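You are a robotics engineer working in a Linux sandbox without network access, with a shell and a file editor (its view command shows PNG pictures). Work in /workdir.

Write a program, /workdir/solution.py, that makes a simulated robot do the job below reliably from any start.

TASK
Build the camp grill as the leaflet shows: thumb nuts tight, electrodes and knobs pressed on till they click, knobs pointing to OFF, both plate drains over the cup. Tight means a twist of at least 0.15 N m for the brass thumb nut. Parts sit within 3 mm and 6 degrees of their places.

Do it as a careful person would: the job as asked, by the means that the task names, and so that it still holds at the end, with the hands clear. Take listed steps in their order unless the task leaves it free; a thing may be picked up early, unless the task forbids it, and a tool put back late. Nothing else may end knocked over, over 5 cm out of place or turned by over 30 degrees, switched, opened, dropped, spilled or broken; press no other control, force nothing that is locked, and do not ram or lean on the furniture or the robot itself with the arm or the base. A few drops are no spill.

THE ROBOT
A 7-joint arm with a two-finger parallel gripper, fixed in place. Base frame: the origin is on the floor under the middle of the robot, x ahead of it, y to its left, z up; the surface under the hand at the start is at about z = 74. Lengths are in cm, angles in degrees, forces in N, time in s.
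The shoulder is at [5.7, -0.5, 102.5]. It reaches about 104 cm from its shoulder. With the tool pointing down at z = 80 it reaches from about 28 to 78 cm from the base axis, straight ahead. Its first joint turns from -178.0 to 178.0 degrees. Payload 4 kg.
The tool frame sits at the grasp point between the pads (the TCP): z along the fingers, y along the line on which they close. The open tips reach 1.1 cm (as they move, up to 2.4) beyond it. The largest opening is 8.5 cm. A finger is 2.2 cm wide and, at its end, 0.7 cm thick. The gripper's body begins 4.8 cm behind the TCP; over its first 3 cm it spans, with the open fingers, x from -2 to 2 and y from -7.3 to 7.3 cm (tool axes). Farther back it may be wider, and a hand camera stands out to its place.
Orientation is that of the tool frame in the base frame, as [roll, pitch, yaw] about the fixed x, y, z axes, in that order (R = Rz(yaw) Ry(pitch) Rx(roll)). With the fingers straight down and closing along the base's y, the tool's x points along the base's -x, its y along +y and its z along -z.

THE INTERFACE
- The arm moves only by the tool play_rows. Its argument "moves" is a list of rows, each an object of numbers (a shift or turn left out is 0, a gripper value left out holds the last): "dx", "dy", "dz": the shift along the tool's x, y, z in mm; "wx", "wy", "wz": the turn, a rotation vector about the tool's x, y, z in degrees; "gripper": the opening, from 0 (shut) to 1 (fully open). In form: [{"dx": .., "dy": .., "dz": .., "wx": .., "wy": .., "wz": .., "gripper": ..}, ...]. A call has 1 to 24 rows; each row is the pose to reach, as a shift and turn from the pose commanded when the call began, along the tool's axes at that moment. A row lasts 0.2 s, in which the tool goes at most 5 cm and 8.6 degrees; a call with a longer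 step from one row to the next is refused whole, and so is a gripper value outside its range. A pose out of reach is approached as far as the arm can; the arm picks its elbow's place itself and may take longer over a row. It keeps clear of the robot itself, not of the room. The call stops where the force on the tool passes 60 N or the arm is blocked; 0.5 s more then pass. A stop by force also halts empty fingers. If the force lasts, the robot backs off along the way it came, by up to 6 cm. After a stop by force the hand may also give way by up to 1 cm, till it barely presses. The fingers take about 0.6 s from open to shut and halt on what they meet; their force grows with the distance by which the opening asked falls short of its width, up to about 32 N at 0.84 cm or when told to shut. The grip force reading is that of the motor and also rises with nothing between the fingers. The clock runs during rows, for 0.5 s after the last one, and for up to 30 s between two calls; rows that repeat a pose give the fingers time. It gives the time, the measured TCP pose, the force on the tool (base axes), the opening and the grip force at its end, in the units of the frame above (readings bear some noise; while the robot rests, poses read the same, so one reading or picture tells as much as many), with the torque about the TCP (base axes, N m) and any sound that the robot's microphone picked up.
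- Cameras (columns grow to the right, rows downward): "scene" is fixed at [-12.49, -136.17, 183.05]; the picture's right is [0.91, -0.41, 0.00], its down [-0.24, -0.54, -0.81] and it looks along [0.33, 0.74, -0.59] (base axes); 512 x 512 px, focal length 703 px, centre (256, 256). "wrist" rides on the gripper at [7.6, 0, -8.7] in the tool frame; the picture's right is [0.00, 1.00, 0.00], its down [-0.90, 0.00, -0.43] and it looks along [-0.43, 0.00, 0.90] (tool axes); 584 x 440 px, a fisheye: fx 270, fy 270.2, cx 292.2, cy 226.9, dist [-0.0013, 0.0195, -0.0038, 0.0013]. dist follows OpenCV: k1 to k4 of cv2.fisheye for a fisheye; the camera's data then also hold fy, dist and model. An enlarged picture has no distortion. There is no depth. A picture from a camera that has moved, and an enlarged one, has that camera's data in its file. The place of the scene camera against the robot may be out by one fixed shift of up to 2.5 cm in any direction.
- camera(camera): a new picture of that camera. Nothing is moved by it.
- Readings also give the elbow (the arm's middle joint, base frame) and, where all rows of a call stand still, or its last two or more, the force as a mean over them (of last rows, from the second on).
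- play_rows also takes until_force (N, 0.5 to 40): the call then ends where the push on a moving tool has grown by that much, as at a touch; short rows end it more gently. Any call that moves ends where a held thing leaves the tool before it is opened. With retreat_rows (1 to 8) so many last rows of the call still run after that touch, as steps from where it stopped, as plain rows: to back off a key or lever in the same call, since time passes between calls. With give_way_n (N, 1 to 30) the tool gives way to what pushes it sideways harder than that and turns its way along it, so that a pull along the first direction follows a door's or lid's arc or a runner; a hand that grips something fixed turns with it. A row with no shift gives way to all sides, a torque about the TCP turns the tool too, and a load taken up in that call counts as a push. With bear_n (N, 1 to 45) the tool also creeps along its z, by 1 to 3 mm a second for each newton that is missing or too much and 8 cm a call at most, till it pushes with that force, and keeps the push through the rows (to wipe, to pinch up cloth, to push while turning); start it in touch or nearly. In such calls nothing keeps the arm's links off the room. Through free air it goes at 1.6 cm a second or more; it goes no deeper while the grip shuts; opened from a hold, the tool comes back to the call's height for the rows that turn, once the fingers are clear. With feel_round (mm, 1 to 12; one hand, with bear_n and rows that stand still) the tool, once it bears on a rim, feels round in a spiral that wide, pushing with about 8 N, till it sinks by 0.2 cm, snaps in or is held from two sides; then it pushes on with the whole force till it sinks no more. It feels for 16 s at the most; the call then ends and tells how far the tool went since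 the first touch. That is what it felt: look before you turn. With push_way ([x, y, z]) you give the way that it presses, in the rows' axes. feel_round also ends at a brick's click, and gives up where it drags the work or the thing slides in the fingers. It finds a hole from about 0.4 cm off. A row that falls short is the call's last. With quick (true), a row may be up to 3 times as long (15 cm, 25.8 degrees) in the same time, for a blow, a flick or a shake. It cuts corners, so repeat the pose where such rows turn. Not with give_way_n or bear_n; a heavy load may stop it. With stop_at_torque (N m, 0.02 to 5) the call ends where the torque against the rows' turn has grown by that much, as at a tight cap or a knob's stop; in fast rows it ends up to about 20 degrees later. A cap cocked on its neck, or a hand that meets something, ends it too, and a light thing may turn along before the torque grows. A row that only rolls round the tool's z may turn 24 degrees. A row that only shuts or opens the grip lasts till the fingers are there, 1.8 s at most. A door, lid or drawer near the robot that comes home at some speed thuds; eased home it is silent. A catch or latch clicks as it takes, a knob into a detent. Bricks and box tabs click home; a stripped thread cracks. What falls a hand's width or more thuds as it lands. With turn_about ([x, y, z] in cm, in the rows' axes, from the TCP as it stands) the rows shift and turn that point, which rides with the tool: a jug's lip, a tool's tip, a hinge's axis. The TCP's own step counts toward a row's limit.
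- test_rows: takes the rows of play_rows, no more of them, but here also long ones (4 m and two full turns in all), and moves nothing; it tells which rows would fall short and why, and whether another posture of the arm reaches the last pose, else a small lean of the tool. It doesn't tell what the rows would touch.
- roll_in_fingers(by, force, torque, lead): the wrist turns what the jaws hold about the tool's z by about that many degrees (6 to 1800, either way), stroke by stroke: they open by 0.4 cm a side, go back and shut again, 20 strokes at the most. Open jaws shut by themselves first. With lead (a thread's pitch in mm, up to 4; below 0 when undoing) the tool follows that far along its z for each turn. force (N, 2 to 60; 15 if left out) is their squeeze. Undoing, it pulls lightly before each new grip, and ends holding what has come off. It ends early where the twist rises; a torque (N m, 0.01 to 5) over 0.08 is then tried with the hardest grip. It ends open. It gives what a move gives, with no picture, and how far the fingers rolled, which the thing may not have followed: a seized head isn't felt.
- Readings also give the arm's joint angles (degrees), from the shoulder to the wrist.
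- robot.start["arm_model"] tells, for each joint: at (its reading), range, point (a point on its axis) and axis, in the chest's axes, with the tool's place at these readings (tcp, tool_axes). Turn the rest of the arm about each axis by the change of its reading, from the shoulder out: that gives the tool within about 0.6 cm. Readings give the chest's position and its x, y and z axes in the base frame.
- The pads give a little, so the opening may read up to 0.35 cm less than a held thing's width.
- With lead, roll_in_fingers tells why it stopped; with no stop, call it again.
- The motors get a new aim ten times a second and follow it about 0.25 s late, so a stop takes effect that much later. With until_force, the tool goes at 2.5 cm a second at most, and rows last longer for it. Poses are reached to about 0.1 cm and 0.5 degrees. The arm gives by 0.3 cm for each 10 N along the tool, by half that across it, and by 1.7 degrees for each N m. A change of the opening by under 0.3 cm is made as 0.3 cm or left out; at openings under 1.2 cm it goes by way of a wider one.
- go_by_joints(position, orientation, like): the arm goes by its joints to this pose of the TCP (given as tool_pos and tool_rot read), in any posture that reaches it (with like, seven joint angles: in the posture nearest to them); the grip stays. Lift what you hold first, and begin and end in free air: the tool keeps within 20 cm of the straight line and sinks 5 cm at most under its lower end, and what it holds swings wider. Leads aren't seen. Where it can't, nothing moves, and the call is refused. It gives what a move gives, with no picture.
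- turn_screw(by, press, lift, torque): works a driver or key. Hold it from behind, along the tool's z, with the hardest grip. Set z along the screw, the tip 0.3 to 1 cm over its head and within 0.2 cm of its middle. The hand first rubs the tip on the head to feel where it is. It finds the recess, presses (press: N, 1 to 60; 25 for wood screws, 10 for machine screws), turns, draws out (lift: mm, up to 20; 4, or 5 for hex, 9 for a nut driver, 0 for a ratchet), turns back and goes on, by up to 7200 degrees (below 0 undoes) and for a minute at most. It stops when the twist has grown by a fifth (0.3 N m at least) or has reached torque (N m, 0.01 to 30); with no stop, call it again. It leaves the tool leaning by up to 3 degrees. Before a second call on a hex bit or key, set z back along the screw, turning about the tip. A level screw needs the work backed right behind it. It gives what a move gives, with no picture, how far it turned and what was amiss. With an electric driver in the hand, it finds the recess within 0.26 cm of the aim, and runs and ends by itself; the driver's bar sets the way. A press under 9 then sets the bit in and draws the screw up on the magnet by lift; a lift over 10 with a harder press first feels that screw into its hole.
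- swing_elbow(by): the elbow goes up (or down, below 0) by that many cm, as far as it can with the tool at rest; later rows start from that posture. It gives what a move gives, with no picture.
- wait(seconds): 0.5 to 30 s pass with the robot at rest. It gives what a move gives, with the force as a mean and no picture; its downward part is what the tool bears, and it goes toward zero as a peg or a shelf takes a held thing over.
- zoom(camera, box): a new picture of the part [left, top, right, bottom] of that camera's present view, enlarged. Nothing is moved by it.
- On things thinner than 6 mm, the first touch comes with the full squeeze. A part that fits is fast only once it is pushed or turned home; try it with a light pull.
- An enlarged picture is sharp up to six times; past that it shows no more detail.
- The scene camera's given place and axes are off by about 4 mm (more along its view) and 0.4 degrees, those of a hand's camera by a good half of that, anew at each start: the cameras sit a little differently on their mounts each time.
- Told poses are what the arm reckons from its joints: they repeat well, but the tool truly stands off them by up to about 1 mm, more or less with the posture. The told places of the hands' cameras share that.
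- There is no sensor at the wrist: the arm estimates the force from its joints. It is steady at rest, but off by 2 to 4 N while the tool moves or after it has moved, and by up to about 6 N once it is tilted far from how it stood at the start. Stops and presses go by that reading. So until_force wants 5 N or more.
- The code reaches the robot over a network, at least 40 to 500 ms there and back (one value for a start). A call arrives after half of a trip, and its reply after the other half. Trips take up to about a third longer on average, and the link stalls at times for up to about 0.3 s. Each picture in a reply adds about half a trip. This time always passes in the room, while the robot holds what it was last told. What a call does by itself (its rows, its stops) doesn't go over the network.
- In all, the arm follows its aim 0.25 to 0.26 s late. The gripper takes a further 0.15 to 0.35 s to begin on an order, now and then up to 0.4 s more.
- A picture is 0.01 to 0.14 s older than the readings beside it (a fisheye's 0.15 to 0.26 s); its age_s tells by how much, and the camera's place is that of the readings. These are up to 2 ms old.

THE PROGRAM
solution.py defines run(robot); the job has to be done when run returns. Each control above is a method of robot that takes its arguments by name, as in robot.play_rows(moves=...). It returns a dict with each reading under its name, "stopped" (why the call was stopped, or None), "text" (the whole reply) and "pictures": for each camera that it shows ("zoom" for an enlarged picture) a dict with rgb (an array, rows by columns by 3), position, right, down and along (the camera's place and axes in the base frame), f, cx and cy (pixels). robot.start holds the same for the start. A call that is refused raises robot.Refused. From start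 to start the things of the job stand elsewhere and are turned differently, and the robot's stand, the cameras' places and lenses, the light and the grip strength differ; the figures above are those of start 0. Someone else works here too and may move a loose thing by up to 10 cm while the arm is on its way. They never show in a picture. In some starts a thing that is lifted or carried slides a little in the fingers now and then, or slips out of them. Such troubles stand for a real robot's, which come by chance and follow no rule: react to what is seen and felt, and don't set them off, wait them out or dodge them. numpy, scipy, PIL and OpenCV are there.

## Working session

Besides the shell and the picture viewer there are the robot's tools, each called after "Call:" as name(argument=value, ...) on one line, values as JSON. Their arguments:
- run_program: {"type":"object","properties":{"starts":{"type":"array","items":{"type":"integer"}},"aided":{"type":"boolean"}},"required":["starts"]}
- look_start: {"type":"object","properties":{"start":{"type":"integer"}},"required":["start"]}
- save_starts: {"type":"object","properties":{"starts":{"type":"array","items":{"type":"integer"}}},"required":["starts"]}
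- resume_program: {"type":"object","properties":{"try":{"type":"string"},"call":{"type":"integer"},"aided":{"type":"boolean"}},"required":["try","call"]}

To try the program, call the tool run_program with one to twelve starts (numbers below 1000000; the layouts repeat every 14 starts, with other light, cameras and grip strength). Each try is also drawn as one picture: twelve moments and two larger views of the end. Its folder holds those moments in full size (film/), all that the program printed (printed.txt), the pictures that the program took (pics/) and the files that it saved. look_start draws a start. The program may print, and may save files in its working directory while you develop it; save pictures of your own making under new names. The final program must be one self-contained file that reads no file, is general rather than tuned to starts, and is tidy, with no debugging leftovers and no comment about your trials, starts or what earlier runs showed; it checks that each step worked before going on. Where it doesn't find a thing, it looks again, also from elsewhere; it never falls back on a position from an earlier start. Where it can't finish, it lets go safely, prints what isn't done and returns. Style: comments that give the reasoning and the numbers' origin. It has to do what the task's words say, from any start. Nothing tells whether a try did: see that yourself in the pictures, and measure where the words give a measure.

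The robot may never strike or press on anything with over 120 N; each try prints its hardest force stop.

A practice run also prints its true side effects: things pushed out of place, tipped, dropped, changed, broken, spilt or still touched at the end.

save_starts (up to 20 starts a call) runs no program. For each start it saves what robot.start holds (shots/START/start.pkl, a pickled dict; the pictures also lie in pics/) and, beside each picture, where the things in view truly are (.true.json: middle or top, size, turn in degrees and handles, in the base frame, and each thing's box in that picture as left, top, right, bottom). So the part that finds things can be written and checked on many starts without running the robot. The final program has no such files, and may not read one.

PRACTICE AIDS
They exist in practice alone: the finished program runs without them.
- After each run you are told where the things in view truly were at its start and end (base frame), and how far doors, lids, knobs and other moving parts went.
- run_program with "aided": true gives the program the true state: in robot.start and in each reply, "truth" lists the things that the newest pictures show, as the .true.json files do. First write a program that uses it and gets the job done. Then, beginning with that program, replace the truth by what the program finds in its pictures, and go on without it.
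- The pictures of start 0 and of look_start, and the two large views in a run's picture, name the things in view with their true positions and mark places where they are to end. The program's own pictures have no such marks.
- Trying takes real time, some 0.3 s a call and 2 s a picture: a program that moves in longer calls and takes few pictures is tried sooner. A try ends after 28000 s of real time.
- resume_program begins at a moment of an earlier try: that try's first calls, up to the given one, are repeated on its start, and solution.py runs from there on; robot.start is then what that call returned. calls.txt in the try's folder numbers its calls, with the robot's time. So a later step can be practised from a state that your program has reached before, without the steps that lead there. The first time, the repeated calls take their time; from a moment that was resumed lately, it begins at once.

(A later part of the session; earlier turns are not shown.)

Call:
run_program(starts=[2])

```text
start 2: the program crashed; ended at 3 s after 1 calls; force stops 0; side effects: none; picture: runs/011_start2/film.png
truly, at the start (base frame, cm): green fire box middle [48.1, 9.2, 77.7], turned -87.0 degrees; burner tube middle [32.4, 37.8, 75.5], turned 172.0 degrees; heat tent middle [33.8, -17.6, 75.1], turned -120.0 degrees; flat cooking plate middle [53.7, 36.7, 75.3], turned -93.0 degrees; burner tube middle [37.4, 37.1, 75.5], turned 172.0 degrees; heat tent middle [36.6, -30.8, 75.1], turned -179.0 degrees; ribbed cooking plate middle [52.7, -20.1, 75.3], turned -94.0 degrees; side wind guard middle [47.5, 57.6, 78.6], turned 25.0 degrees; side wind guard middle [49.0, 54.5, 78.6], turned 25.0 degrees; back wind guard middle [50.5, 51.3, 78.6], turned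 25.0 degrees; drip cup middle [34.0, 62.1, 75.8], turned 105.0 degrees; brass thumb nut middle [74.5, -16.5, 75.0], turned -91.0 degrees; spark electrode middle [77.7, -11.1, 74.6], turned 10.0 degrees; grey gas knob middle [56.5, -35.8, 75.4], turned -132.0 degrees; brass thumb nut middle [66.0, -38.3, 75.0], turned -32.0 degrees; spark electrode middle [29.4, -33.1, 74.6], turned 81.0 degrees
truly, at the end (base frame, cm): green fire box middle [48.1, 9.2, 77.7], turned -87.0 degrees; burner tube middle [32.4, 37.8, 75.5], turned 172.0 degrees; heat tent middle [33.8, -17.6, 75.1], turned -120.0 degrees; flat cooking plate middle [53.7, 36.7, 75.3], turned -93.0 degrees; burner tube middle [37.4, 37.1, 75.5], turned 172.0 degrees; heat tent middle [36.6, -30.8, 75.1], turned -179.0 degrees; ribbed cooking plate middle [52.7, -20.1, 75.3], turned -94.0 degrees; side wind guard middle [47.5, 57.6, 78.6], turned 25.0 degrees; side wind guard middle [49.0, 54.5, 78.6], turned 25.0 degrees; back wind guard middle [50.5, 51.3, 78.6], turned 25.0 degrees; drip cup middle [34.0, 62.1, 75.8], turned 105.0 degrees; brass thumb nut middle [74.5, -16.5, 75.0], turned -91.0 degrees; spark electrode middle [77.7, -11.1, 74.6], turned 10.0 degrees; grey gas knob middle [56.5, -35.8, 75.4], turned -132.0 degrees; brass thumb nut middle [66.0, -38.3, 75.0], turned -32.0 degrees; spark electrode middle [29.4, -33.1, 74.6], turned 81.0 degrees
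Traceback (most recent call last):
  File "solution.py", line 5, in run
    job=Job(H.begin(robot)); job.survey(); H.save(job,'survey')
                             ~~~~~~~~~~^^
  File "/workdir/src/g_job.py", line 81, in survey
    self.swing([middle + bearing, *((38, TABLE + 33, 0, 0), (52, TABLE + 33, 0, -25))[i % 2], 0])
    ~~~~~~~~~~^^^^^^^^^^^^^^^^^^^^^^^^^^^^^^^^^^^^^^^^^^^^^^^^^^^^^^^^^^^^^^^^^^^^^^^^^^^^^^^^^^^
  File "/workdir/src/g_job.py", line 58, in swing
    self.arm.follow([self.model.from_polar(v) for v in np.linspace(self.model.polar(self.arm.pose), polar, 40)])
    ~~~~~~~~~~~~~~~^^^^^^^^^^^^^^^^^^^^^^^^^^^^^^^^^^^^^^^^^^^^^^^^^^^^^^^^^^^^^^^^^^^^^^^^^^^^^^^^^^^^^^^^^^^^^
  File "/workdir/src/c_arm.py", line 112, in follow
    reply = self.play(poses + poses[-1:] * (end == rows[-1]), opening)
                              ~~~~~~~~~~~^~~~~~~~~~~~~~~~~~~
TypeError: can't multiply sequence by non-int of type 'numpy.bool'
```

```bash
cd /workdir && wc -l src/*.py *.py && ls runs | tail -5
```

```text
   399 src/a_geometry.py
   134 src/b_shapes.py
   150 src/c_arm.py
   288 src/d_finder.py
    98 src/e_world.py
   139 src/f_plans.py
   224 src/g_job.py
    97 base.py
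    60 dev.py
    40 harness.py
    32 mbox.py
    11 mont.py
    64 mparts.py
    61 old_kin.py
    13 probe1.py
    16 probe2.py
    39 probe3.py
    17 probe4.py
    41 probe5.py
    48 probe6.py
     8 solution.py
    25 t.py
    25 tfind.py
    12 tplan.py
    31 tri.py
    31 view.py
  2103 total
010_start24
010_start25
010_start26
010_start27
011_start2
```

```bash
cd /workdir && cat src/a_geometry.py
```

```text
import functools
import itertools

import cv2
import numpy as np
from scipy.spatial import ConvexHull
from scipy.spatial.transform import Rotation

EX, EY, EZ = np.eye(3)


# ---------------------------------------------------------------- poses (4 x 4 matrices, cm and degrees)

def unit(v):
    v = np.asarray(v, float)
    return v / np.linalg.norm(v, axis=-1, keepdims=True).clip(1e-12)


def rot(axis, degrees):
    return cv2.Rodrigues(unit(axis) * np.radians(degrees))[0]


def rotvec(R):
    return Rotation.from_matrix(R[:3, :3]).as_rotvec(degrees=True)


def pose(R=None, p=(0, 0, 0)):
    T = np.eye(4)
    if R is not None:
        T[:3, :3] = R
    T[:3, 3] = p
    return T


def flat_pose(x, y, z, yaw=0.0):
    return pose(rot(EZ, yaw), (x, y, z))


def inv(T):
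    return pose(T[:3, :3].T, -T[:3, :3].T @ T[:3, 3])


def apply(T, points):
    return np.asarray(points, float) @ T[:3, :3].T + T[:3, 3]


def shifted(T, by):
    return pose(T[:3, :3], T[:3, 3] + by)


def turned(T, R, about):
    return pose(R @ T[:3, :3], about + R @ (T[:3, 3] - about))


def between(A, B, share):
    turn = Rotation.from_rotvec(share * rotvec(inv(A) @ B), degrees=True).as_matrix()
    return pose(A[:3, :3] @ turn, A[:3, 3] + share * (B - A)[:3, 3])


def heading(v):
    return float(np.degrees(np.arctan2(v[1], v[0])))


def towards(degrees):
    return np.array([np.cos(np.radians(degrees)), np.sin(np.radians(degrees)), 0.0])


def wrap(degrees, period=360.0):
    return (degrees + period / 2) % period - period / 2


def angle(a, b):
    return float(np.degrees(np.arccos(np.clip(unit(a) @ unit(b), -1, 1))))


def align(a, b):
    """The smallest rotation that takes direction a to direction b."""
    axis = np.cross(a, b)
    return rot(axis, angle(a, b)) if np.linalg.norm(axis) > 1e-9 else np.eye(3)


def hand_down(camera_heading):
    """Tool axes with the fingers straight down and the camera on the side of this heading."""
    x = towards(camera_heading)
    return np.c_[x, np.cross(-EZ, x), -EZ]


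# ---------------------------------------------------------------- shapes: unions of convex solids, with their edges

class Solid:
    """A convex body lofted through rings of points; each edge keeps the normals of its two faces."""

    def __init__(self, rings, drawn=True):
        rings = np.asarray(rings, float)
        self.corners = rings.reshape(-1, 3)
        self.middle = self.corners.mean(0)
        self.radius = np.linalg.norm(self.corners - self.middle, axis=1).max()
        self.planes = np.unique(ConvexHull(self.corners).equations.round(4), axis=0)
        following = np.roll(rings, -1, axis=1)
        sides = unit(np.cross(following[1:] - rings[:-1], rings[1:] - following[:-1]))
        outward = rings[:-1] + following[:-1] - 2 * rings[:-1].mean(1, keepdims=True)
        sides *= np.sign((sides * outward).sum())
        cap = np.broadcast_to(unit(np.cross(rings[0] - rings[0].mean(0), following[0] - rings[0]).sum(0)), rings[:1].shape)
        cap = cap * np.sign(cap[0, 0] @ (rings[-1].mean(0) - rings[0].mean(0)))
        faces = np.concatenate([-cap, sides, cap])
        around = np.stack([rings, following, faces[:-1], faces[1:]], 2).reshape(-1, 4, 3)
        along = np.stack([rings[:-1], rings[1:], sides, np.roll(sides, 1, axis=1)], 2).reshape(-1, 4, 3)
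        self.edges = np.concatenate([around, along]) if drawn else np.zeros((0, 4, 3))


def prism(outline, low, high, axes=(0, 1, 2), drawn=True):
    """An outline in two of the axes, drawn out along the third."""
    rings = np.zeros((2, len(outline), 3))
    rings[:, :, axes[:2]] = outline
    rings[:, :, axes[2]] = [[low], [high]]
    return Solid(rings, drawn)


def block(x0, x1, y0, y1, z0, z1, drawn=True):
    return prism([(x0, y0), (x1, y0), (x1, y1), (x0, y1)], z0, z1, drawn=drawn)


def circle(x, y, z, r, count=24):
    a = np.arange(count) * 2 * np.pi / count
    return np.c_[x + r * np.cos(a), y + r * np.sin(a), np.full(count, z)]


def lathe(profile, x=0.0, y=0.0, along_y=False, count=24, drawn=True):
    """A convex profile of (radius, height) pairs turned about a z axis, or about the y axis."""
    rings = np.array([circle(x, y, z, r, count) for r, z in profile])
    return Solid(rings[:, :, [0, 2, 1]] if along_y else rings, drawn)


def mark(points, normal):
    """A closed line on a face, such as a hole's rim or a painted sign."""
    points = np.asarray(points, float)
    normal = np.broadcast_to(unit(normal), points.shape)
    return np.stack([points, np.roll(points, -1, axis=0), normal, normal], 1)


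class Shape:
    SHARP = np.cos(np.radians(28))  # flatter creases only show where they are the outline

    def __init__(self, solids, marks=(), spacing=0.3, counts=None):
        self.solids = solids
        self.corners = np.concatenate([s.corners for s in solids])
        self.middle = (self.corners.min(0) + self.corners.max(0)) / 2
        self.radius = np.linalg.norm(self.corners - self.middle, axis=1).max()
        edges = np.concatenate([s.edges for s in solids] + list(marks))
        sharp = (edges[:, 2] * edges[:, 3]).sum(1) < self.SHARP
        sharp[len(edges) - sum(len(m) for m in marks):] = True
        length = np.linalg.norm(edges[:, 1] - edges[:, 0], axis=1)
        self.counts = np.maximum(1, np.round(length / spacing)).astype(int) if counts is None else counts
        index = np.repeat(np.arange(len(edges)), self.counts)
        part = np.concatenate([(np.arange(n) + 0.5) / n for n in self.counts])[:, None]
        edges = edges[index]
        self.points = edges[:, 0] * (1 - part) + edges[:, 1] * part
        self.tangents = unit(edges[:, 1] - edges[:, 0])
        self.normals = edges[:, 2:]
        self.sharp = sharp[index]
        self.weights = np.minimum(1.0, (length / self.counts / spacing)[index])

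    def facing(self, eye):
        """Indices of the edge points that show as a line from this eye point, were nothing in front of them."""
        front = np.einsum('nij,nj->ni', self.normals, unit(eye - self.points)) > 0
        return np.flatnonzero((front[:, 0] != front[:, 1]) | (self.sharp & front[:, 0]))

    def hides(self, points, eye, grow=-0.015):
        """Which points have a solid between them and the eye (each ray is clipped by the solid's planes)."""
        hidden = np.zeros(len(points), bool)
        rays = eye - points
        lengths = (rays * rays).sum(1)
        for solid in self.solids:
            to_middle = solid.middle - points
            nearest = ((to_middle * rays).sum(1) / lengths).clip(0, 1)
            miss = ((to_middle - nearest[:, None] * rays) ** 2).sum(1)
            test = np.flatnonzero((miss < (solid.radius + grow + 0.05) ** 2) & ~hidden)
            if len(test):
                height = points[test] @ solid.planes[:, :3].T + solid.planes[:, 3] - grow
                rate = rays[test] @ solid.planes[:, :3].T
                rate[np.abs(rate) < 1e-9] = 1e-9
                cross = -height / rate
                enter = np.where(rate < 0, cross, 0).max(1)
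                leave = np.where(rate > 0, cross, 1).min(1)
                hidden[test] = enter < leave
        return hidden

    def gap(self, points):
        """A lower bound of each point's distance from the shape; below 0 inside."""
        return np.min([(points @ s.planes[:, :3].T + s.planes[:, 3]).max(1) for s in self.solids], axis=0)


# ---------------------------------------------------------------- pictures

class Picture:
    """A picture with its camera model. `told` is the camera's pose as reported, `mount` the error of that pose."""

    def __init__(self, data, mount=None):
        self.rgb = data.get('rgb')
        u, _, vt = np.linalg.svd(np.array([data['right'], data['down'], data['along']], float).T)
        self.told = pose(u @ vt, data['position'])
        self.mount = np.eye(4) if mount is None else mount
        self.focal = np.array([data['f'], data.get('fy', data['f'])], float)
        self.centre = np.array([data['cx'], data['cy']], float) - 0.5
        self.dist = np.array(data['dist'], float) if data.get('model') == 'fisheye' else None
        self.blockers = []
        self._slopes = None

    @property
    def pose(self):
        return self.told @ self.mount

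    @property
    def eye(self):
        return self.pose[:3, 3]

    def _bent(self, t):
        return t * (1 + np.polyval(self.dist[::-1], t * t) * t * t)

    def pixel(self, points):
        q = apply(inv(self.pose), points)
        if self.dist is None:
            return self.centre + self.focal * q[..., :2] / q[..., 2:].clip(1e-3)
        r = np.linalg.norm(q[..., :2], axis=-1, keepdims=True) + 1e-9
        return self.centre + self.focal * q[..., :2] / r * self._bent(np.arctan2(r, q[..., 2:]).clip(0, 1.6))

    def ray(self, pixels):
        xy = (np.asarray(pixels, float) - self.centre) / self.focal
        r = np.linalg.norm(xy, axis=-1, keepdims=True) + 1e-9
        t = np.arctan(r) if self.dist is None else r
        for _ in range(0 if self.dist is None else 6):
            t = t * r / self._bent(t)
        return np.concatenate([np.sin(t) * xy / r, np.cos(t)], -1) @ self.pose[:3, :3].T

    def on_level(self, pixels, z):
        d = self.ray(pixels)
        return self.eye + d * (z - self.eye[2]) / d[..., 2:]

    def inside(self, pixels, margin=0):
        size = np.array(self.rgb.shape[1::-1])
        return ((pixels >= margin) & (pixels <= size - 1 - margin)).all(-1)

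    def blocked(self, points):
        """Which points are behind the things known to stand in this picture: the hand, a held part, the box."""
        hidden = np.zeros(len(points), bool)
        for shape, T, grow in self.blockers:
            hidden |= shape.hides(apply(inv(T), points), apply(inv(T), self.eye), grow)
        return hidden

    @property
    def slopes(self):
        """Colour gradients. The square root lifts edges on the dark parts; the unit is the picture's own grain."""
        if self._slopes is None:
            image = cv2.GaussianBlur(np.sqrt(self.rgb.astype(np.float32) + 6), (0, 0), 0.9)
            gx, gy = (cv2.Sobel(image, cv2.CV_32F, *order, scale=1 / 8) for order in ((1, 0), (0, 1)))
            grain = np.median(np.sqrt((gx * gx + gy * gy).sum(2))[::4, ::4]) + 0.02
            self._slopes = gx / grain, gy / grain
        return self._slopes


def sample(image, pixels):
    """Bilinear lookup at an array (rows, columns, 2) of pixel places."""
    pixels = pixels.astype(np.float32)
    return cv2.remap(image, pixels[..., 0], pixels[..., 1], cv2.INTER_LINEAR, borderMode=cv2.BORDER_REPLICATE)


# ---------------------------------------------------------------- fitting a shape's edges to pictures

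class Edges:
    """The visible edge points of a posed shape in one picture, and the picture's edges found across them."""
    PEAKS = 5

    def __init__(self, shape, T, picture, reach, most=700, keep=None):
        eye = apply(inv(T), picture.eye)
        index = shape.facing(eye)
        if keep is not None:
            index = index[keep(shape.points[index])]
        index = index[picture.inside(picture.pixel(apply(T, shape.points[index])), 4)]
        index = index[~shape.hides(shape.points[index], eye)]
        index = index[~picture.blocked(apply(T, shape.points[index]))]
        if len(index) > most:
            index = index[np.linspace(0, len(index) - 1, most).astype(int)]
        points = apply(T, shape.points[index])
        pixels = picture.pixel(points)
        # derivative[n, k]: how pixel n moves when its point moves along base axis k
        derivative = (picture.pixel(points[:, None] + 0.01 * np.eye(3)) - pixels[:, None]) / 0.01
        scale = np.linalg.norm(derivative, axis=(1, 2)) / np.sqrt(2)
        along = np.einsum('nk,nkc->nc', shape.tangents[index] @ T[:3, :3].T, derivative)
        self.weights = shape.weights[index] * np.minimum(1, 1.5 * np.linalg.norm(along, axis=1) / scale)
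        along = unit(along)
        self.across = along[:, ::-1] * [1, -1]
        self.index, self.points, self.pixels, self.picture = index, points, pixels, picture
        self.pull = np.einsum('nkc,nc->nk', derivative, self.across)
        self.scale = float(np.median(scale)) if len(index) else 1.0
        self.reach = int(np.clip(reach * self.scale, 5, 70))
        self.offsets = self.strengths = np.zeros((0, self.PEAKS))
        self.profile = np.zeros((len(index), 2 * self.reach + 1), np.float32)
        if len(index):
            self._find_peaks(along)

    def _find_peaks(self, along):
        steps = np.arange(-self.reach, self.reach + 1)
        line = self.pixels[:, None] + steps[:, None] * self.across[:, None]
        gx, gy = (sum(sample(g, line + k * along[:, None]) for k in (-2, 0, 2)) / 3 for g in self.picture.slopes)
        ax, ay = self.across[:, 0, None, None], self.across[:, 1, None, None]
        response = np.linalg.norm(gx * ax + gy * ay, axis=2)
        askew = np.linalg.norm(gx * ay - gy * ax, axis=2)
        value = np.maximum(0, response - 1.5 * askew) ** 2 * self.picture.inside(line)
        value = value / (value + 3.0 ** 2)  # an edge three times the grain counts half
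        left, mid, right = response[:, :-2], response[:, 1:-1], response[:, 2:]
        peaks = np.where((mid > left) & (mid >= right), value[:, 1:-1], 0)
        self.profile[:, 1:-1] = peaks
        best = np.argsort(-peaks * (1 - 0.5 * np.abs(steps[1:-1]) / self.reach), axis=1)[:, :self.PEAKS]
        fine = 0.5 * (left - right) / np.minimum(left - 2 * mid + right, -1e-6)
        self.offsets = steps[1:-1][best] + np.take_along_axis(fine, best, 1).clip(-0.5, 0.5)
        self.strengths = np.take_along_axis(peaks, best, 1)

    def motion(self, pivot):
        """Pixels across each edge for a shift (cm) and a turn (degrees) of the shape about the pivot."""
        return np.c_[self.pull, np.radians(np.cross(self.points - pivot, self.pull))]

    def support(self, width=1.5):
        """For each point, how well an edge of the picture lies on it (0 to 1)."""
        return (self.strengths * np.exp(-0.5 * (self.offsets / width) ** 2)).max(1, initial=0)


def best_guess(found, jacobians, spread, width, rng):
    """Random search, narrowed round by round, for the step that puts most model edges on picture edges."""
    tables = []
    for e in found:
        blur = max(1.0, width * e.scale)
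        kernel = np.exp(-0.5 * (np.arange(-int(2 * blur), int(2 * blur) + 1) / blur) ** 2)
        padded = np.pad(e.profile, ((0, 0), (len(kernel) // 2,) * 2))
        table = np.max([k * padded[:, i:i + e.profile.shape[1]] for i, k in enumerate(kernel)], axis=0)
        table[:, [0, -1]] = 0
        tables.append(table * e.weights[:, None])
    total = sum(e.weights.sum() for e in found)
    elite = np.zeros((1, len(spread)))
    for size in (1.0, 0.35, 0.15, 0.07):
        tries = np.r_[elite, elite[rng.integers(len(elite), size=1200)] + rng.normal(size=(1200, len(spread))) * spread * size]
        score = -0.004 * total * ((tries / spread) ** 2).sum(1)
        for e, J, table in zip(found, jacobians, tables):
            column = np.rint(tries @ J.T + e.reach).astype(int).clip(0, 2 * e.reach)
            score += table[np.arange(len(J)), column].sum(1)
        elite = tries[np.argsort(-score)[:25]]
    return elite[0]


def settle(found, jacobians, spread, step, so_far, widths=(3.0, 2.0, 1.5, 1.2, 1.2)):
    """Least squares with soft matches between model and picture edges; returns the step and its covariance."""
    J = np.concatenate(jacobians)
    offsets, strengths, weights = (np.concatenate([getattr(e, k) for e in found]) for k in ('offsets', 'strengths', 'weights'))
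    for width in widths:
        match = strengths * np.exp(-0.5 * ((offsets - (J @ step)[:, None]) / width) ** 2)
        # Neighbouring points share their errors, so each counts as a tenth of a measurement good to 1 px.
        match *= (0.1 * weights / (match.sum(1) + 0.1))[:, None]
        information = J.T @ (J * match.sum(1)[:, None]) + np.diag(spread ** -2.0)
        step = np.linalg.solve(information, J.T @ (match * offsets).sum(1) - so_far / spread ** 2)
    return step, np.linalg.inv(information)


def moved(T, twist, pivot):
    return shifted(turned(T, Rotation.from_rotvec(twist[3:], degrees=True).as_matrix(), pivot), twist[:3])


def support(found):
    total = sum(e.weights.sum() for e in found)
    return float(sum(e.support() @ e.weights for e in found) / (total + 10))


def fit(shape, T, pictures, freedom, pivot=None, keep=None, search=True):
    """Moves a shape onto the pictures. Each row of freedom is a twist that it may be off by (one sigma).

    Returns the pose, the share of its visible edges that the pictures show, and the sigma left along each row
    as a share of that row.
    """
    freedom = np.asarray(freedom, float)
    pivot = apply(T, shape.middle) if pivot is None else pivot
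    spread, so_far = np.ones(len(freedom)), np.zeros(len(freedom))
    slack = np.linalg.norm(freedom[:, :3], axis=1).max() + np.radians(np.linalg.norm(freedom[:, 3:], axis=1).max()) * shape.radius / 2
    rng = np.random.default_rng(0)
    covariance = np.diag(spread)
    for size in ((1.0, 0.4, 0, 0) if search else (0, 0)):
        found = [Edges(shape, T, p, max(0.15, 2.2 * slack * size), 350 if size else 900, keep) for p in pictures]
        found = [e for e in found if len(e.index)]
        if not found:
            return T, 0.0, spread
        jacobians = [e.motion(pivot) @ freedom.T for e in found]
        step = best_guess(found, jacobians, spread * size, 0.1 * slack * size, rng) if size else 0 * spread
        step, covariance = settle(found, jacobians, spread, step, so_far)
        so_far = so_far + step
        T = moved(T, step @ freedom, pivot)
        pivot = pivot + (step @ freedom)[:3]
    return T, support([Edges(shape, T, p, 0, 900, keep) for p in pictures]), np.sqrt(np.diag(covariance))


def on_table(shift, turn):
    """The freedom of a thing that rests on a level surface."""
    return np.diag([shift, shift, 0, 0, 0, turn])[[0, 1, 5]]
```

```bash
cd /workdir && cat src/b_shapes.py src/c_arm.py
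```

```text
# ---------------------------------------------------------------- the kit, as measured in enlarged pictures
# The box's frame has its origin on the table under the box's middle, x to the right and y to the back.

BURNER_X, BURNER_Z, STUD_Y, STUD_TOP = 7.7, 4.0, 7.72, 5.4
SOCKET_X, SOCKET_Y, SOCKET_TOP = 3.0, 0.11, 3.63
STEM_X, STEM_Y, STEM_TOP, DECK_TOP = 9.2, -9.5, 7.18, 5.32
SADDLE_TOP, FENCE_TOP, RIM_TOP, RECESS_Y, RECESS_FLOOR = 4.4, 5.0, 7.5, -8.3, 2.2
SIDE_SLOT_X, SIDE_SLOT_Y, BACK_SLOT_Y, CLIP_FLOOR, CLIP_TOP = 16.06, 2.71, 12.26, 3.3, 6.0
TAB_HOLE_Y, BLOCK_HOLE_X, BLOCK_TOP, RACK_FLOOR, RACK_PITCH = 5.9, 2.2, 1.8, 0.6, 3.5


def box_shape():
    solids = [block(-15.5, 15.5, -6.3, 11.7, 1.63, 2.13), block(-0.3, 0.3, -6.02, 11.42, 2.13, RIM_TOP),
              block(-15.5, 15.5, -6.3, -6.02, 2.13, RIM_TOP), block(-15.5, 15.5, 11.42, 11.7, 2.13, RIM_TOP),
              block(-2.9, 2.9, -10.3, -6.3, 1.63, RECESS_FLOOR), block(-2.9, 2.9, -12.3, -10.3, 1.63, 4.56)]
    marks = []
    for s in (-1, 1):
        x = s * BURNER_X
        solids += [block(s * 15.22, s * 15.5, -6.3, 11.7, 2.13, RIM_TOP), block(s * 2.9, s * 15.5, -12.3, -6.3, 1.63, DECK_TOP),
                   lathe([(0.8, 2.13), (0.8, 3.85)], x, STUD_Y), lathe([(0.25, 3.85), (0.25, STUD_TOP)], x, STUD_Y, count=16),
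                   lathe([(0.8, 2.13), (0.8, SOCKET_TOP)], s * SOCKET_X, SOCKET_Y)]
        solids.append(prism([(0.4 * towards(a))[:2] + (s * STEM_X, STEM_Y) for a in range(-45, 226, 27)], DECK_TOP, STEM_TOP))
        marks.append(mark(circle(s * SOCKET_X, SOCKET_Y, SOCKET_TOP, 0.39, 16), EZ))
        for inner, outer, end in ((-3.51, -4.85, -5.13), (3.73, 5.07, 5.35)):  # the saddles and their fences
            solids.append(block(x - 1, x + 1, inner, outer, 2.13, 3.12))
            for u in (-1, 1):
                solids += [block(x + u, x + u * 2.81, inner, outer, 2.13, SADDLE_TOP),
                           block(x + u * 2.52, x + u * 2.81, inner, end, SADDLE_TOP, FENCE_TOP),
                           block(x + u * 1.41, x + u * 2.52, outer, end, SADDLE_TOP, FENCE_TOP)]
        for a, b, end in ((-3.19, -1.42, -3.49), (8.61, 6.83, 8.91)):  # each clip has two cheeks and an end
            solids += [block(s * 15.5, s * 15.82, a, b, 3, CLIP_TOP), block(s * 16.3, s * 16.57, a, b, 3, CLIP_TOP),
                       block(s * 15.5, s * 16.57, a, end, 3, CLIP_TOP)]
        solids += [block(s * 7.21, s * 9, 11.7, 12.02, 3, CLIP_TOP), block(s * 7.21, s * 9, 12.5, 12.77, 3, CLIP_TOP),
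                   block(s * 9, s * 9.3, 11.7, 12.77, 3, CLIP_TOP)]
    return Shape(solids, marks, 0.25)


def burner_shape():
    tab = [(-1.1, 3.5), (1.1, 3.5), (1.1, 6.6), (0.6, 7.1), (-0.6, 7.1), (-1.1, 6.6)]
    solids = [lathe([(0.9, -7.15), (0.9, 3.3), (0.39, 4.1)], along_y=True), prism(tab, -0.2, 0.2)]
    marks = [mark(circle(0, TAB_HOLE_Y, 0.2, 0.365, 16), EZ)]
    marks += [mark(circle(0, 0.7 * i - 4.95, 0.9, 0.1, 6) @ R.T, R @ EZ) for i in range(12) for R in (rot(EY, -32), rot(EY, 32))]
    return Shape(solids, marks, 0.15)


def plate_shape(drain_side):
    s = drain_side
    solids = [block(-7.55, 7.55, -8.27, 9.5, 0.8, 1.1), block(-7.55, 7.55, 9.15, 9.5, 1.1, 2.7),
              block(-7.55, -7.2, -8.27, 9.5, 1.1, 2.7), block(7.2, 7.55, -8.27, 9.5, 1.1, 2.7),
              block(-s * 7.55, s * 4.73, -8.27, -7.92, 1.1, 2.7), block(s * 4.92, s * 7.06, -9.46, -8.27, 0.8, 1.1)]
    solids += [block(a * 7.25, a * 5.75, y, y - np.sign(y) * 1.5, 0, 0.8, drawn=False) for a in (-1, 1) for y in (-7.97, 9.2)]
    solids += [block(x - 0.27, x + 0.27, -5.9, 8.2, 1.1, 1.45) for x in 1.6 * (np.arange(8) - 3.5) if s < 0]
    return Shape(solids, (), 0.25)


def nut_shape():
    a = np.arange(36) * np.pi / 18
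    rings = [np.c_[np.outer(1.08 + 0.14 * np.cos(6 * a) - less, [1, 1]) * np.c_[np.cos(a), np.sin(a)], np.full(36, z)]
             for less, z in ((0, 0.8), (0, 1.95))]
    return Shape([lathe([(0.75, 0), (0.75, 0.8)]), Solid(rings)], [mark(circle(0, 0, 2.0, 0.335, 16), EZ)], 0.08)


def knob_shape():
    bar = [(-0.57, -1.63), (0.57, -1.63), (0.57, 1.08), (0, 1.75), (-0.57, 1.08)]
    return Shape([lathe([(1.91, 0), (1.91, 0.9), (1.5, 1.69)], count=32), prism(bar, 1.69, 2.75)],
                 [mark([(-0.3, 0.45, 2.75), (0.3, 0.45, 2.75), (0, 1.4, 2.75)], EZ)], 0.1)


def cup_shape():
    walls = [block(s * 2.52, s * 2.8, -1.9, 1.9, 0.3, 3.6) for s in (-1, 1)] + \
            [block(-2.52, 2.52, s * 1.62, s * 1.9, 0.3, 3.6) for s in (-1, 1)]
    return Shape([block(-2.8, 2.8, -1.9, 1.9, 0, 0.3)] + walls, (), 0.15)


def guard_shape(half):
    outline = [(-half, 0), (half, 0), (half, 6.8), (half - 1.2, 8), (1.2 - half, 8), (-half, 6.8)]
    return Shape([prism(outline, -0.15, 0.15, (0, 2, 1))], (), 0.2)


SHAPES = {
    'box': box_shape(),
    'burner': burner_shape(),
    'nut': nut_shape(),
    'electrode': Shape([lathe([(0.24, -1.3), (0.32, -1.05), (0.32, 0)], count=16), lathe([(0.65, 0), (0.65, 1.7), (0.4, 2.0)]),
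                        lathe([(0.08, 2.0), (0.08, 2.8)], count=6)], (), 0.08),
    'tent': Shape([prism([(-2.41, 0), (2.41, 0), (2.41, 1.08), (0, 2.15), (-2.41, 1.08)], -4.85, 4.85, (0, 2, 1))], (), 0.15),
    'knob': knob_shape(),
    'cup': cup_shape(),
    'flat plate': plate_shape(1),
    'ribbed plate': plate_shape(-1),
    'back guard': guard_shape(8.9),
    'side guard': guard_shape(5.8),
    'block': Shape([block(-4.2, 4.2, -2, 2, 0, BLOCK_TOP)],
                   [mark(circle(s * BLOCK_HOLE_X, 0, BLOCK_TOP, 0.42, 16), EZ) for s in (-1, 1)], 0.15),
    'leaflet': Shape([prism([(0, 0), (15.25, 26.4), (15.5, 26.25), (0.25, -0.15)], -20.9, 20.9, (1, 2, 0))], (), 1.0),
}


# ---------------------------------------------------------------- the hand (tool frame), from its pictures

FULL_OPENING, PAD_HALF_WIDTH, PAD_LENGTH = 8.53, 1.1, 3.76


def tip(opening):
    """How far the pads reach beyond the TCP: they swing on links 5.7 cm long, and reach 1.1 cm when open."""
    return np.sqrt(5.715 ** 2 - (3.7 - (FULL_OPENING - opening) / 2) ** 2) - 3.256


def pads_shape(opening):
    """Each pad is a layer of rubber on a light metal plate."""
    end, half = tip(opening), opening / 2 + 0.01
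    outline = [(-1.1, end - PAD_LENGTH), (1.1, end - PAD_LENGTH), (1.1, end - 0.35), (0.75, end), (-0.75, end), (-1.1, end - 0.35)]
    return Shape([prism(outline, s * (half + a), s * (half + b), (0, 2, 1)) for s in (-1, 1) for a, b in ((0, 0.156), (0.156, 0.665))], (), 0.08)


@functools.lru_cache(64)
def hand_shape(opening):
    """The palm and the fingers: all of the hand that its camera sees."""
    end, half = tip(opening), opening / 2
    solids = [block(-1.6, 1.6, -3.8, 3.8, -9, -4.8)]
    for s in (-1, 1):
        knuckle = [(half + 0.4, end - 3.6), (half + 1.9, end - 3.6), (half + 3.2, end - 5.2), (6.2 + 0.16 * half, -7), (6.2, -9.5), (0.5, -7)]
        solids += [block(-1.1, 1.1, s * half, s * (half + 0.7), end - PAD_LENGTH, end),
                   block(-0.75, 0.75, s * (half + 0.7), s * (half + 1.4), end - PAD_LENGTH, end - 0.6),
                   prism(np.array(knuckle) * [s, 1], -1.5, 1.5, (1, 2, 0))]
    return Shape(solids, (), 1.0)


# Behind the fingers: the palm, the gripper's body, the wrist, a plug's housing, and two cameras.
WRIST = Shape([block(-2, 2, -3.8, 3.8, -9, -4.8), lathe([(3.8, -14), (3.8, -8.7)], count=12), lathe([(4.7, -36), (4.7, -14)], count=12),
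               block(-5.3, -3.3, -1.6, 1.6, -12, -8.7), block(3.3, 7.7, -4.3, 4.3, -17, -14.5),
               prism([(3.3, -12), (9.8, -12), (9.8, -8), (8.6, -8), (3.3, -9.2)], -2.2, 2.2, (0, 2, 1))], (), 1.0)


# ---------------------------------------------------------------- the arm

class Trouble(Exception):
    """A step did not work out; the caller may look again and retry."""


class Dropped(Trouble):
    """The held thing has left the fingers."""


class Kinematics:
    """The arm as two links in an upright plane with the elbow up, used to plan only poses that it can take."""

    def __init__(self, start):
        model = start['arm_model']
        chest = pose(np.array(start['chest axes']).T, start['chest position'])
        points, axes = apply(chest, model['point']), unit(np.array(model['axis']) @ chest[:3, :3].T)
        self.limits = np.array(model['range'])
        self.column = points[0] * [1, 1, 0]
        self.shoulder = self.column + points[1, 2] * EZ
        self.upper, self.fore = abs((points[3] - points[1]) @ axes[2]), abs((points[5] - points[3]) @ axes[4])
        self.hand = abs((apply(chest, model['tcp']) - points[5]) @ axes[6])

    def polar(self, T):
        """A tool pose as bearing, radius and height about the first joint, lean (2) and the camera's heading.

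        Straight lines in these numbers go round the robot and never cross the last joint's end stop.
        """
        bearing = heading(T[:3, 3] - self.column)
        R = rot(EZ, -bearing) @ T[:3, :3]
        lean = align(-EZ, R[:, 2])
        radius = np.linalg.norm((T[:3, 3] - self.column)[:2])
        return np.array([bearing, radius, T[2, 3], *rotvec(lean)[:2], heading(lean.T @ R[:, 0])])

    def from_polar(self, v):
        lean = Rotation.from_rotvec([v[3], v[4], 0], degrees=True).as_matrix()
        return pose(rot(EZ, v[0]) @ lean @ hand_down(v[5]), self.column + v[1] * towards(v[0]) + v[2] * EZ)

    def joints(self, T):
        """The joint angles for a tool pose, or None where the wrist is out of the links' reach."""
        wrist = T[:3, 3] - self.hand * T[:3, 2] - self.shoulder
        span = np.linalg.norm(wrist)
        if not abs(self.upper - self.fore) < span < self.upper + self.fore:
            return None
        elbow = np.degrees(np.arccos((span ** 2 - self.upper ** 2 - self.fore ** 2) / (2 * self.upper * self.fore)))
        shoulder = angle(wrist, EZ) - np.degrees(np.arccos((span ** 2 + self.upper ** 2 - self.fore ** 2) / (2 * self.upper * span)))
        R = (rot(EZ, heading(wrist)) @ rot(EY, shoulder + elbow)).T @ T[:3, :3]
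        return np.array([heading(wrist), shoulder, 0, elbow, -heading(R[:, 2]), angle(R[:, 2], EZ), heading(R[2])])

    def ease(self, T):
        """How many degrees the tightest joint has left; the elbow should also stay bent by 15 degrees."""
        joints = self.joints(T)
        if joints is None:
            return -99.0
        turn = self.polar(T)[5]
        joints[6] = turn + wrap(joints[6] - turn)
        # The arm may hold its elbow out sideways, which takes up some of the last joint's range.
        return min(np.min([joints - self.limits[:, 0], self.limits[:, 1] - joints] - 8 * np.eye(7)[6]),
                   joints[3] - 15, 100 - abs(joints[4]), 176 - abs(turn))


class Arm:
    """Moves and pictures in terms of the pads' true pose, which is the told one times a fixed offset."""

    def __init__(self, robot):
        self.robot = robot
        self.model = Kinematics(robot.start)
        self.offset, self.mount = np.eye(4), np.eye(4)
        self.holding = False
        self.read(robot.start)
        self.lens = Picture(robot.start['pictures']['wrist'])
        self.camera = inv(self.told) @ self.lens.told

    def read(self, reply):
        self.reply = reply
        self.told = pose(Rotation.from_euler('xyz', reply['tool_rot'], degrees=True).as_matrix(), reply['tool_pos'])
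        self.width, self.force = reply['grip_width'], np.array(reply['ft_force'])
        return reply

    @property
    def pose(self):
        return self.told @ self.offset

    def play(self, poses, opening=None, **options):
        """One call of rows. They are reckoned from the measured pose, which also takes out the last move's error."""
        moves = []
        for T in poses:
            step = inv(self.told) @ T @ inv(self.offset)
            moves.append(dict(zip(('dx', 'dy', 'dz', 'wx', 'wy', 'wz'), np.r_[10 * step[:3, 3], rotvec(step)].tolist())))
            if opening is not None:
                moves[-1]['gripper'] = float(np.clip(opening / FULL_OPENING, 0, 1))
        before = self.width
        reply = self.read(self.robot.play_rows(moves=moves, **options))
        if self.holding and opening is None and self.width < before - min(0.6, 0.6 * self.holding):
            self.holding = False
            raise Dropped('it slipped out of the fingers')
        return reply

    def follow(self, path, speed=1.0, opening=None):
        """Goes through free air along finely spaced poses, gathering and losing speed over three rows."""
        # A row may be 5 cm and 8.6 degrees long; a tenth is kept in hand for the arm's own errors.
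        rows = np.cumsum([0] + [max(np.linalg.norm((b - a)[:3, 3]) / 4.5, np.linalg.norm(rotvec(inv(a) @ b)) / 7.6) / speed + 1e-6
                                for a, b in zip(path, path[1:])])
        for part in np.array_split(np.arange(len(path) - 1), int(rows[-1] // 17) + 1):
            start, end = rows[part[0]], rows[part[-1] + 1]
            count = next(n for n in range(1, 99) if sum(min(1, (i + 1) / 3, (n - i) / 3) for i in range(n)) >= end - start)
            steps = np.cumsum([min(1, (i + 1) / 3, (count - i) / 3) for i in range(count)])
            places = np.interp(start + steps / steps[-1] * (end - start), rows, np.arange(len(path)))
            poses = [between(path[int(x)], path[min(int(x) + 1, len(path) - 1)], x % 1) for x in places]
            reply = self.play(poses + poses[-1:] * (end == rows[-1]), opening)
            if reply['stopped'] or 'out of reach' in reply['text']:
                raise Trouble(f"the arm was stopped on its way: {reply['stopped'] or 'out of reach'}")

    def go(self, T, speed=1.0, opening=None):
        self.follow([between(self.pose, T, t) for t in np.linspace(0, 1, 25)], speed, opening)

    def touch(self, T, force=7.0, pace=0.45, **options):
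        """Goes straight on, by `pace` cm a row, till something pushes back; returns how many cm it fell short."""
        start = self.pose
        way = (T - start)[:3, 3]
        count = int(np.clip(max(np.linalg.norm(way) / pace, np.linalg.norm(rotvec(inv(start) @ T)) / 4) + 1, 1, 23))
        self.play([between(start, T, (i + 1) / count) for i in range(count)], until_force=force, **options)
        return float((T - self.pose)[:3, 3] @ unit(way))

    def grip(self, opening):
        self.holding = False
        self.play([self.pose], opening)

    def reset(self, T):
        """Goes to a pose by the joints, which brings the elbow back into the upright plane."""
        told = T @ inv(self.offset)
        self.read(self.robot.go_by_joints(position=told[:3, 3].tolist(), like=self.model.joints(told).tolist(),
                                          orientation=Rotation.from_matrix(told[:3, :3]).as_euler('xyz', degrees=True).tolist()))

    def look(self, points=None):
        """A wrist picture, enlarged round these points if there are any."""
        if points is None:
            data = self.robot.camera(camera='wrist')['pictures']['wrist']
        else:
            self.lens.told, self.lens.mount = self.told @ self.camera, self.mount
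            pixels, size = self.lens.pixel(points), np.array(self.lens.rgb.shape[1::-1])
            low, high = (np.clip(x, 0.12 * size, 0.88 * size) for x in (pixels.min(0), pixels.max(0)))
            half = np.maximum((high - low) / 2 + 6, size / 12)  # more than six times shows no more detail
            box = np.r_[np.maximum((low + high) / 2 - half, 0), np.minimum((low + high) / 2 + half, size)]
            data = self.robot.zoom(camera='wrist', box=box.tolist())['pictures']['zoom']
        picture = Picture(data, self.mount)
        picture.blockers = [(hand_shape(round(max(self.width, self.holding), 1)), self.pose, 0.08)]
        return picture
```

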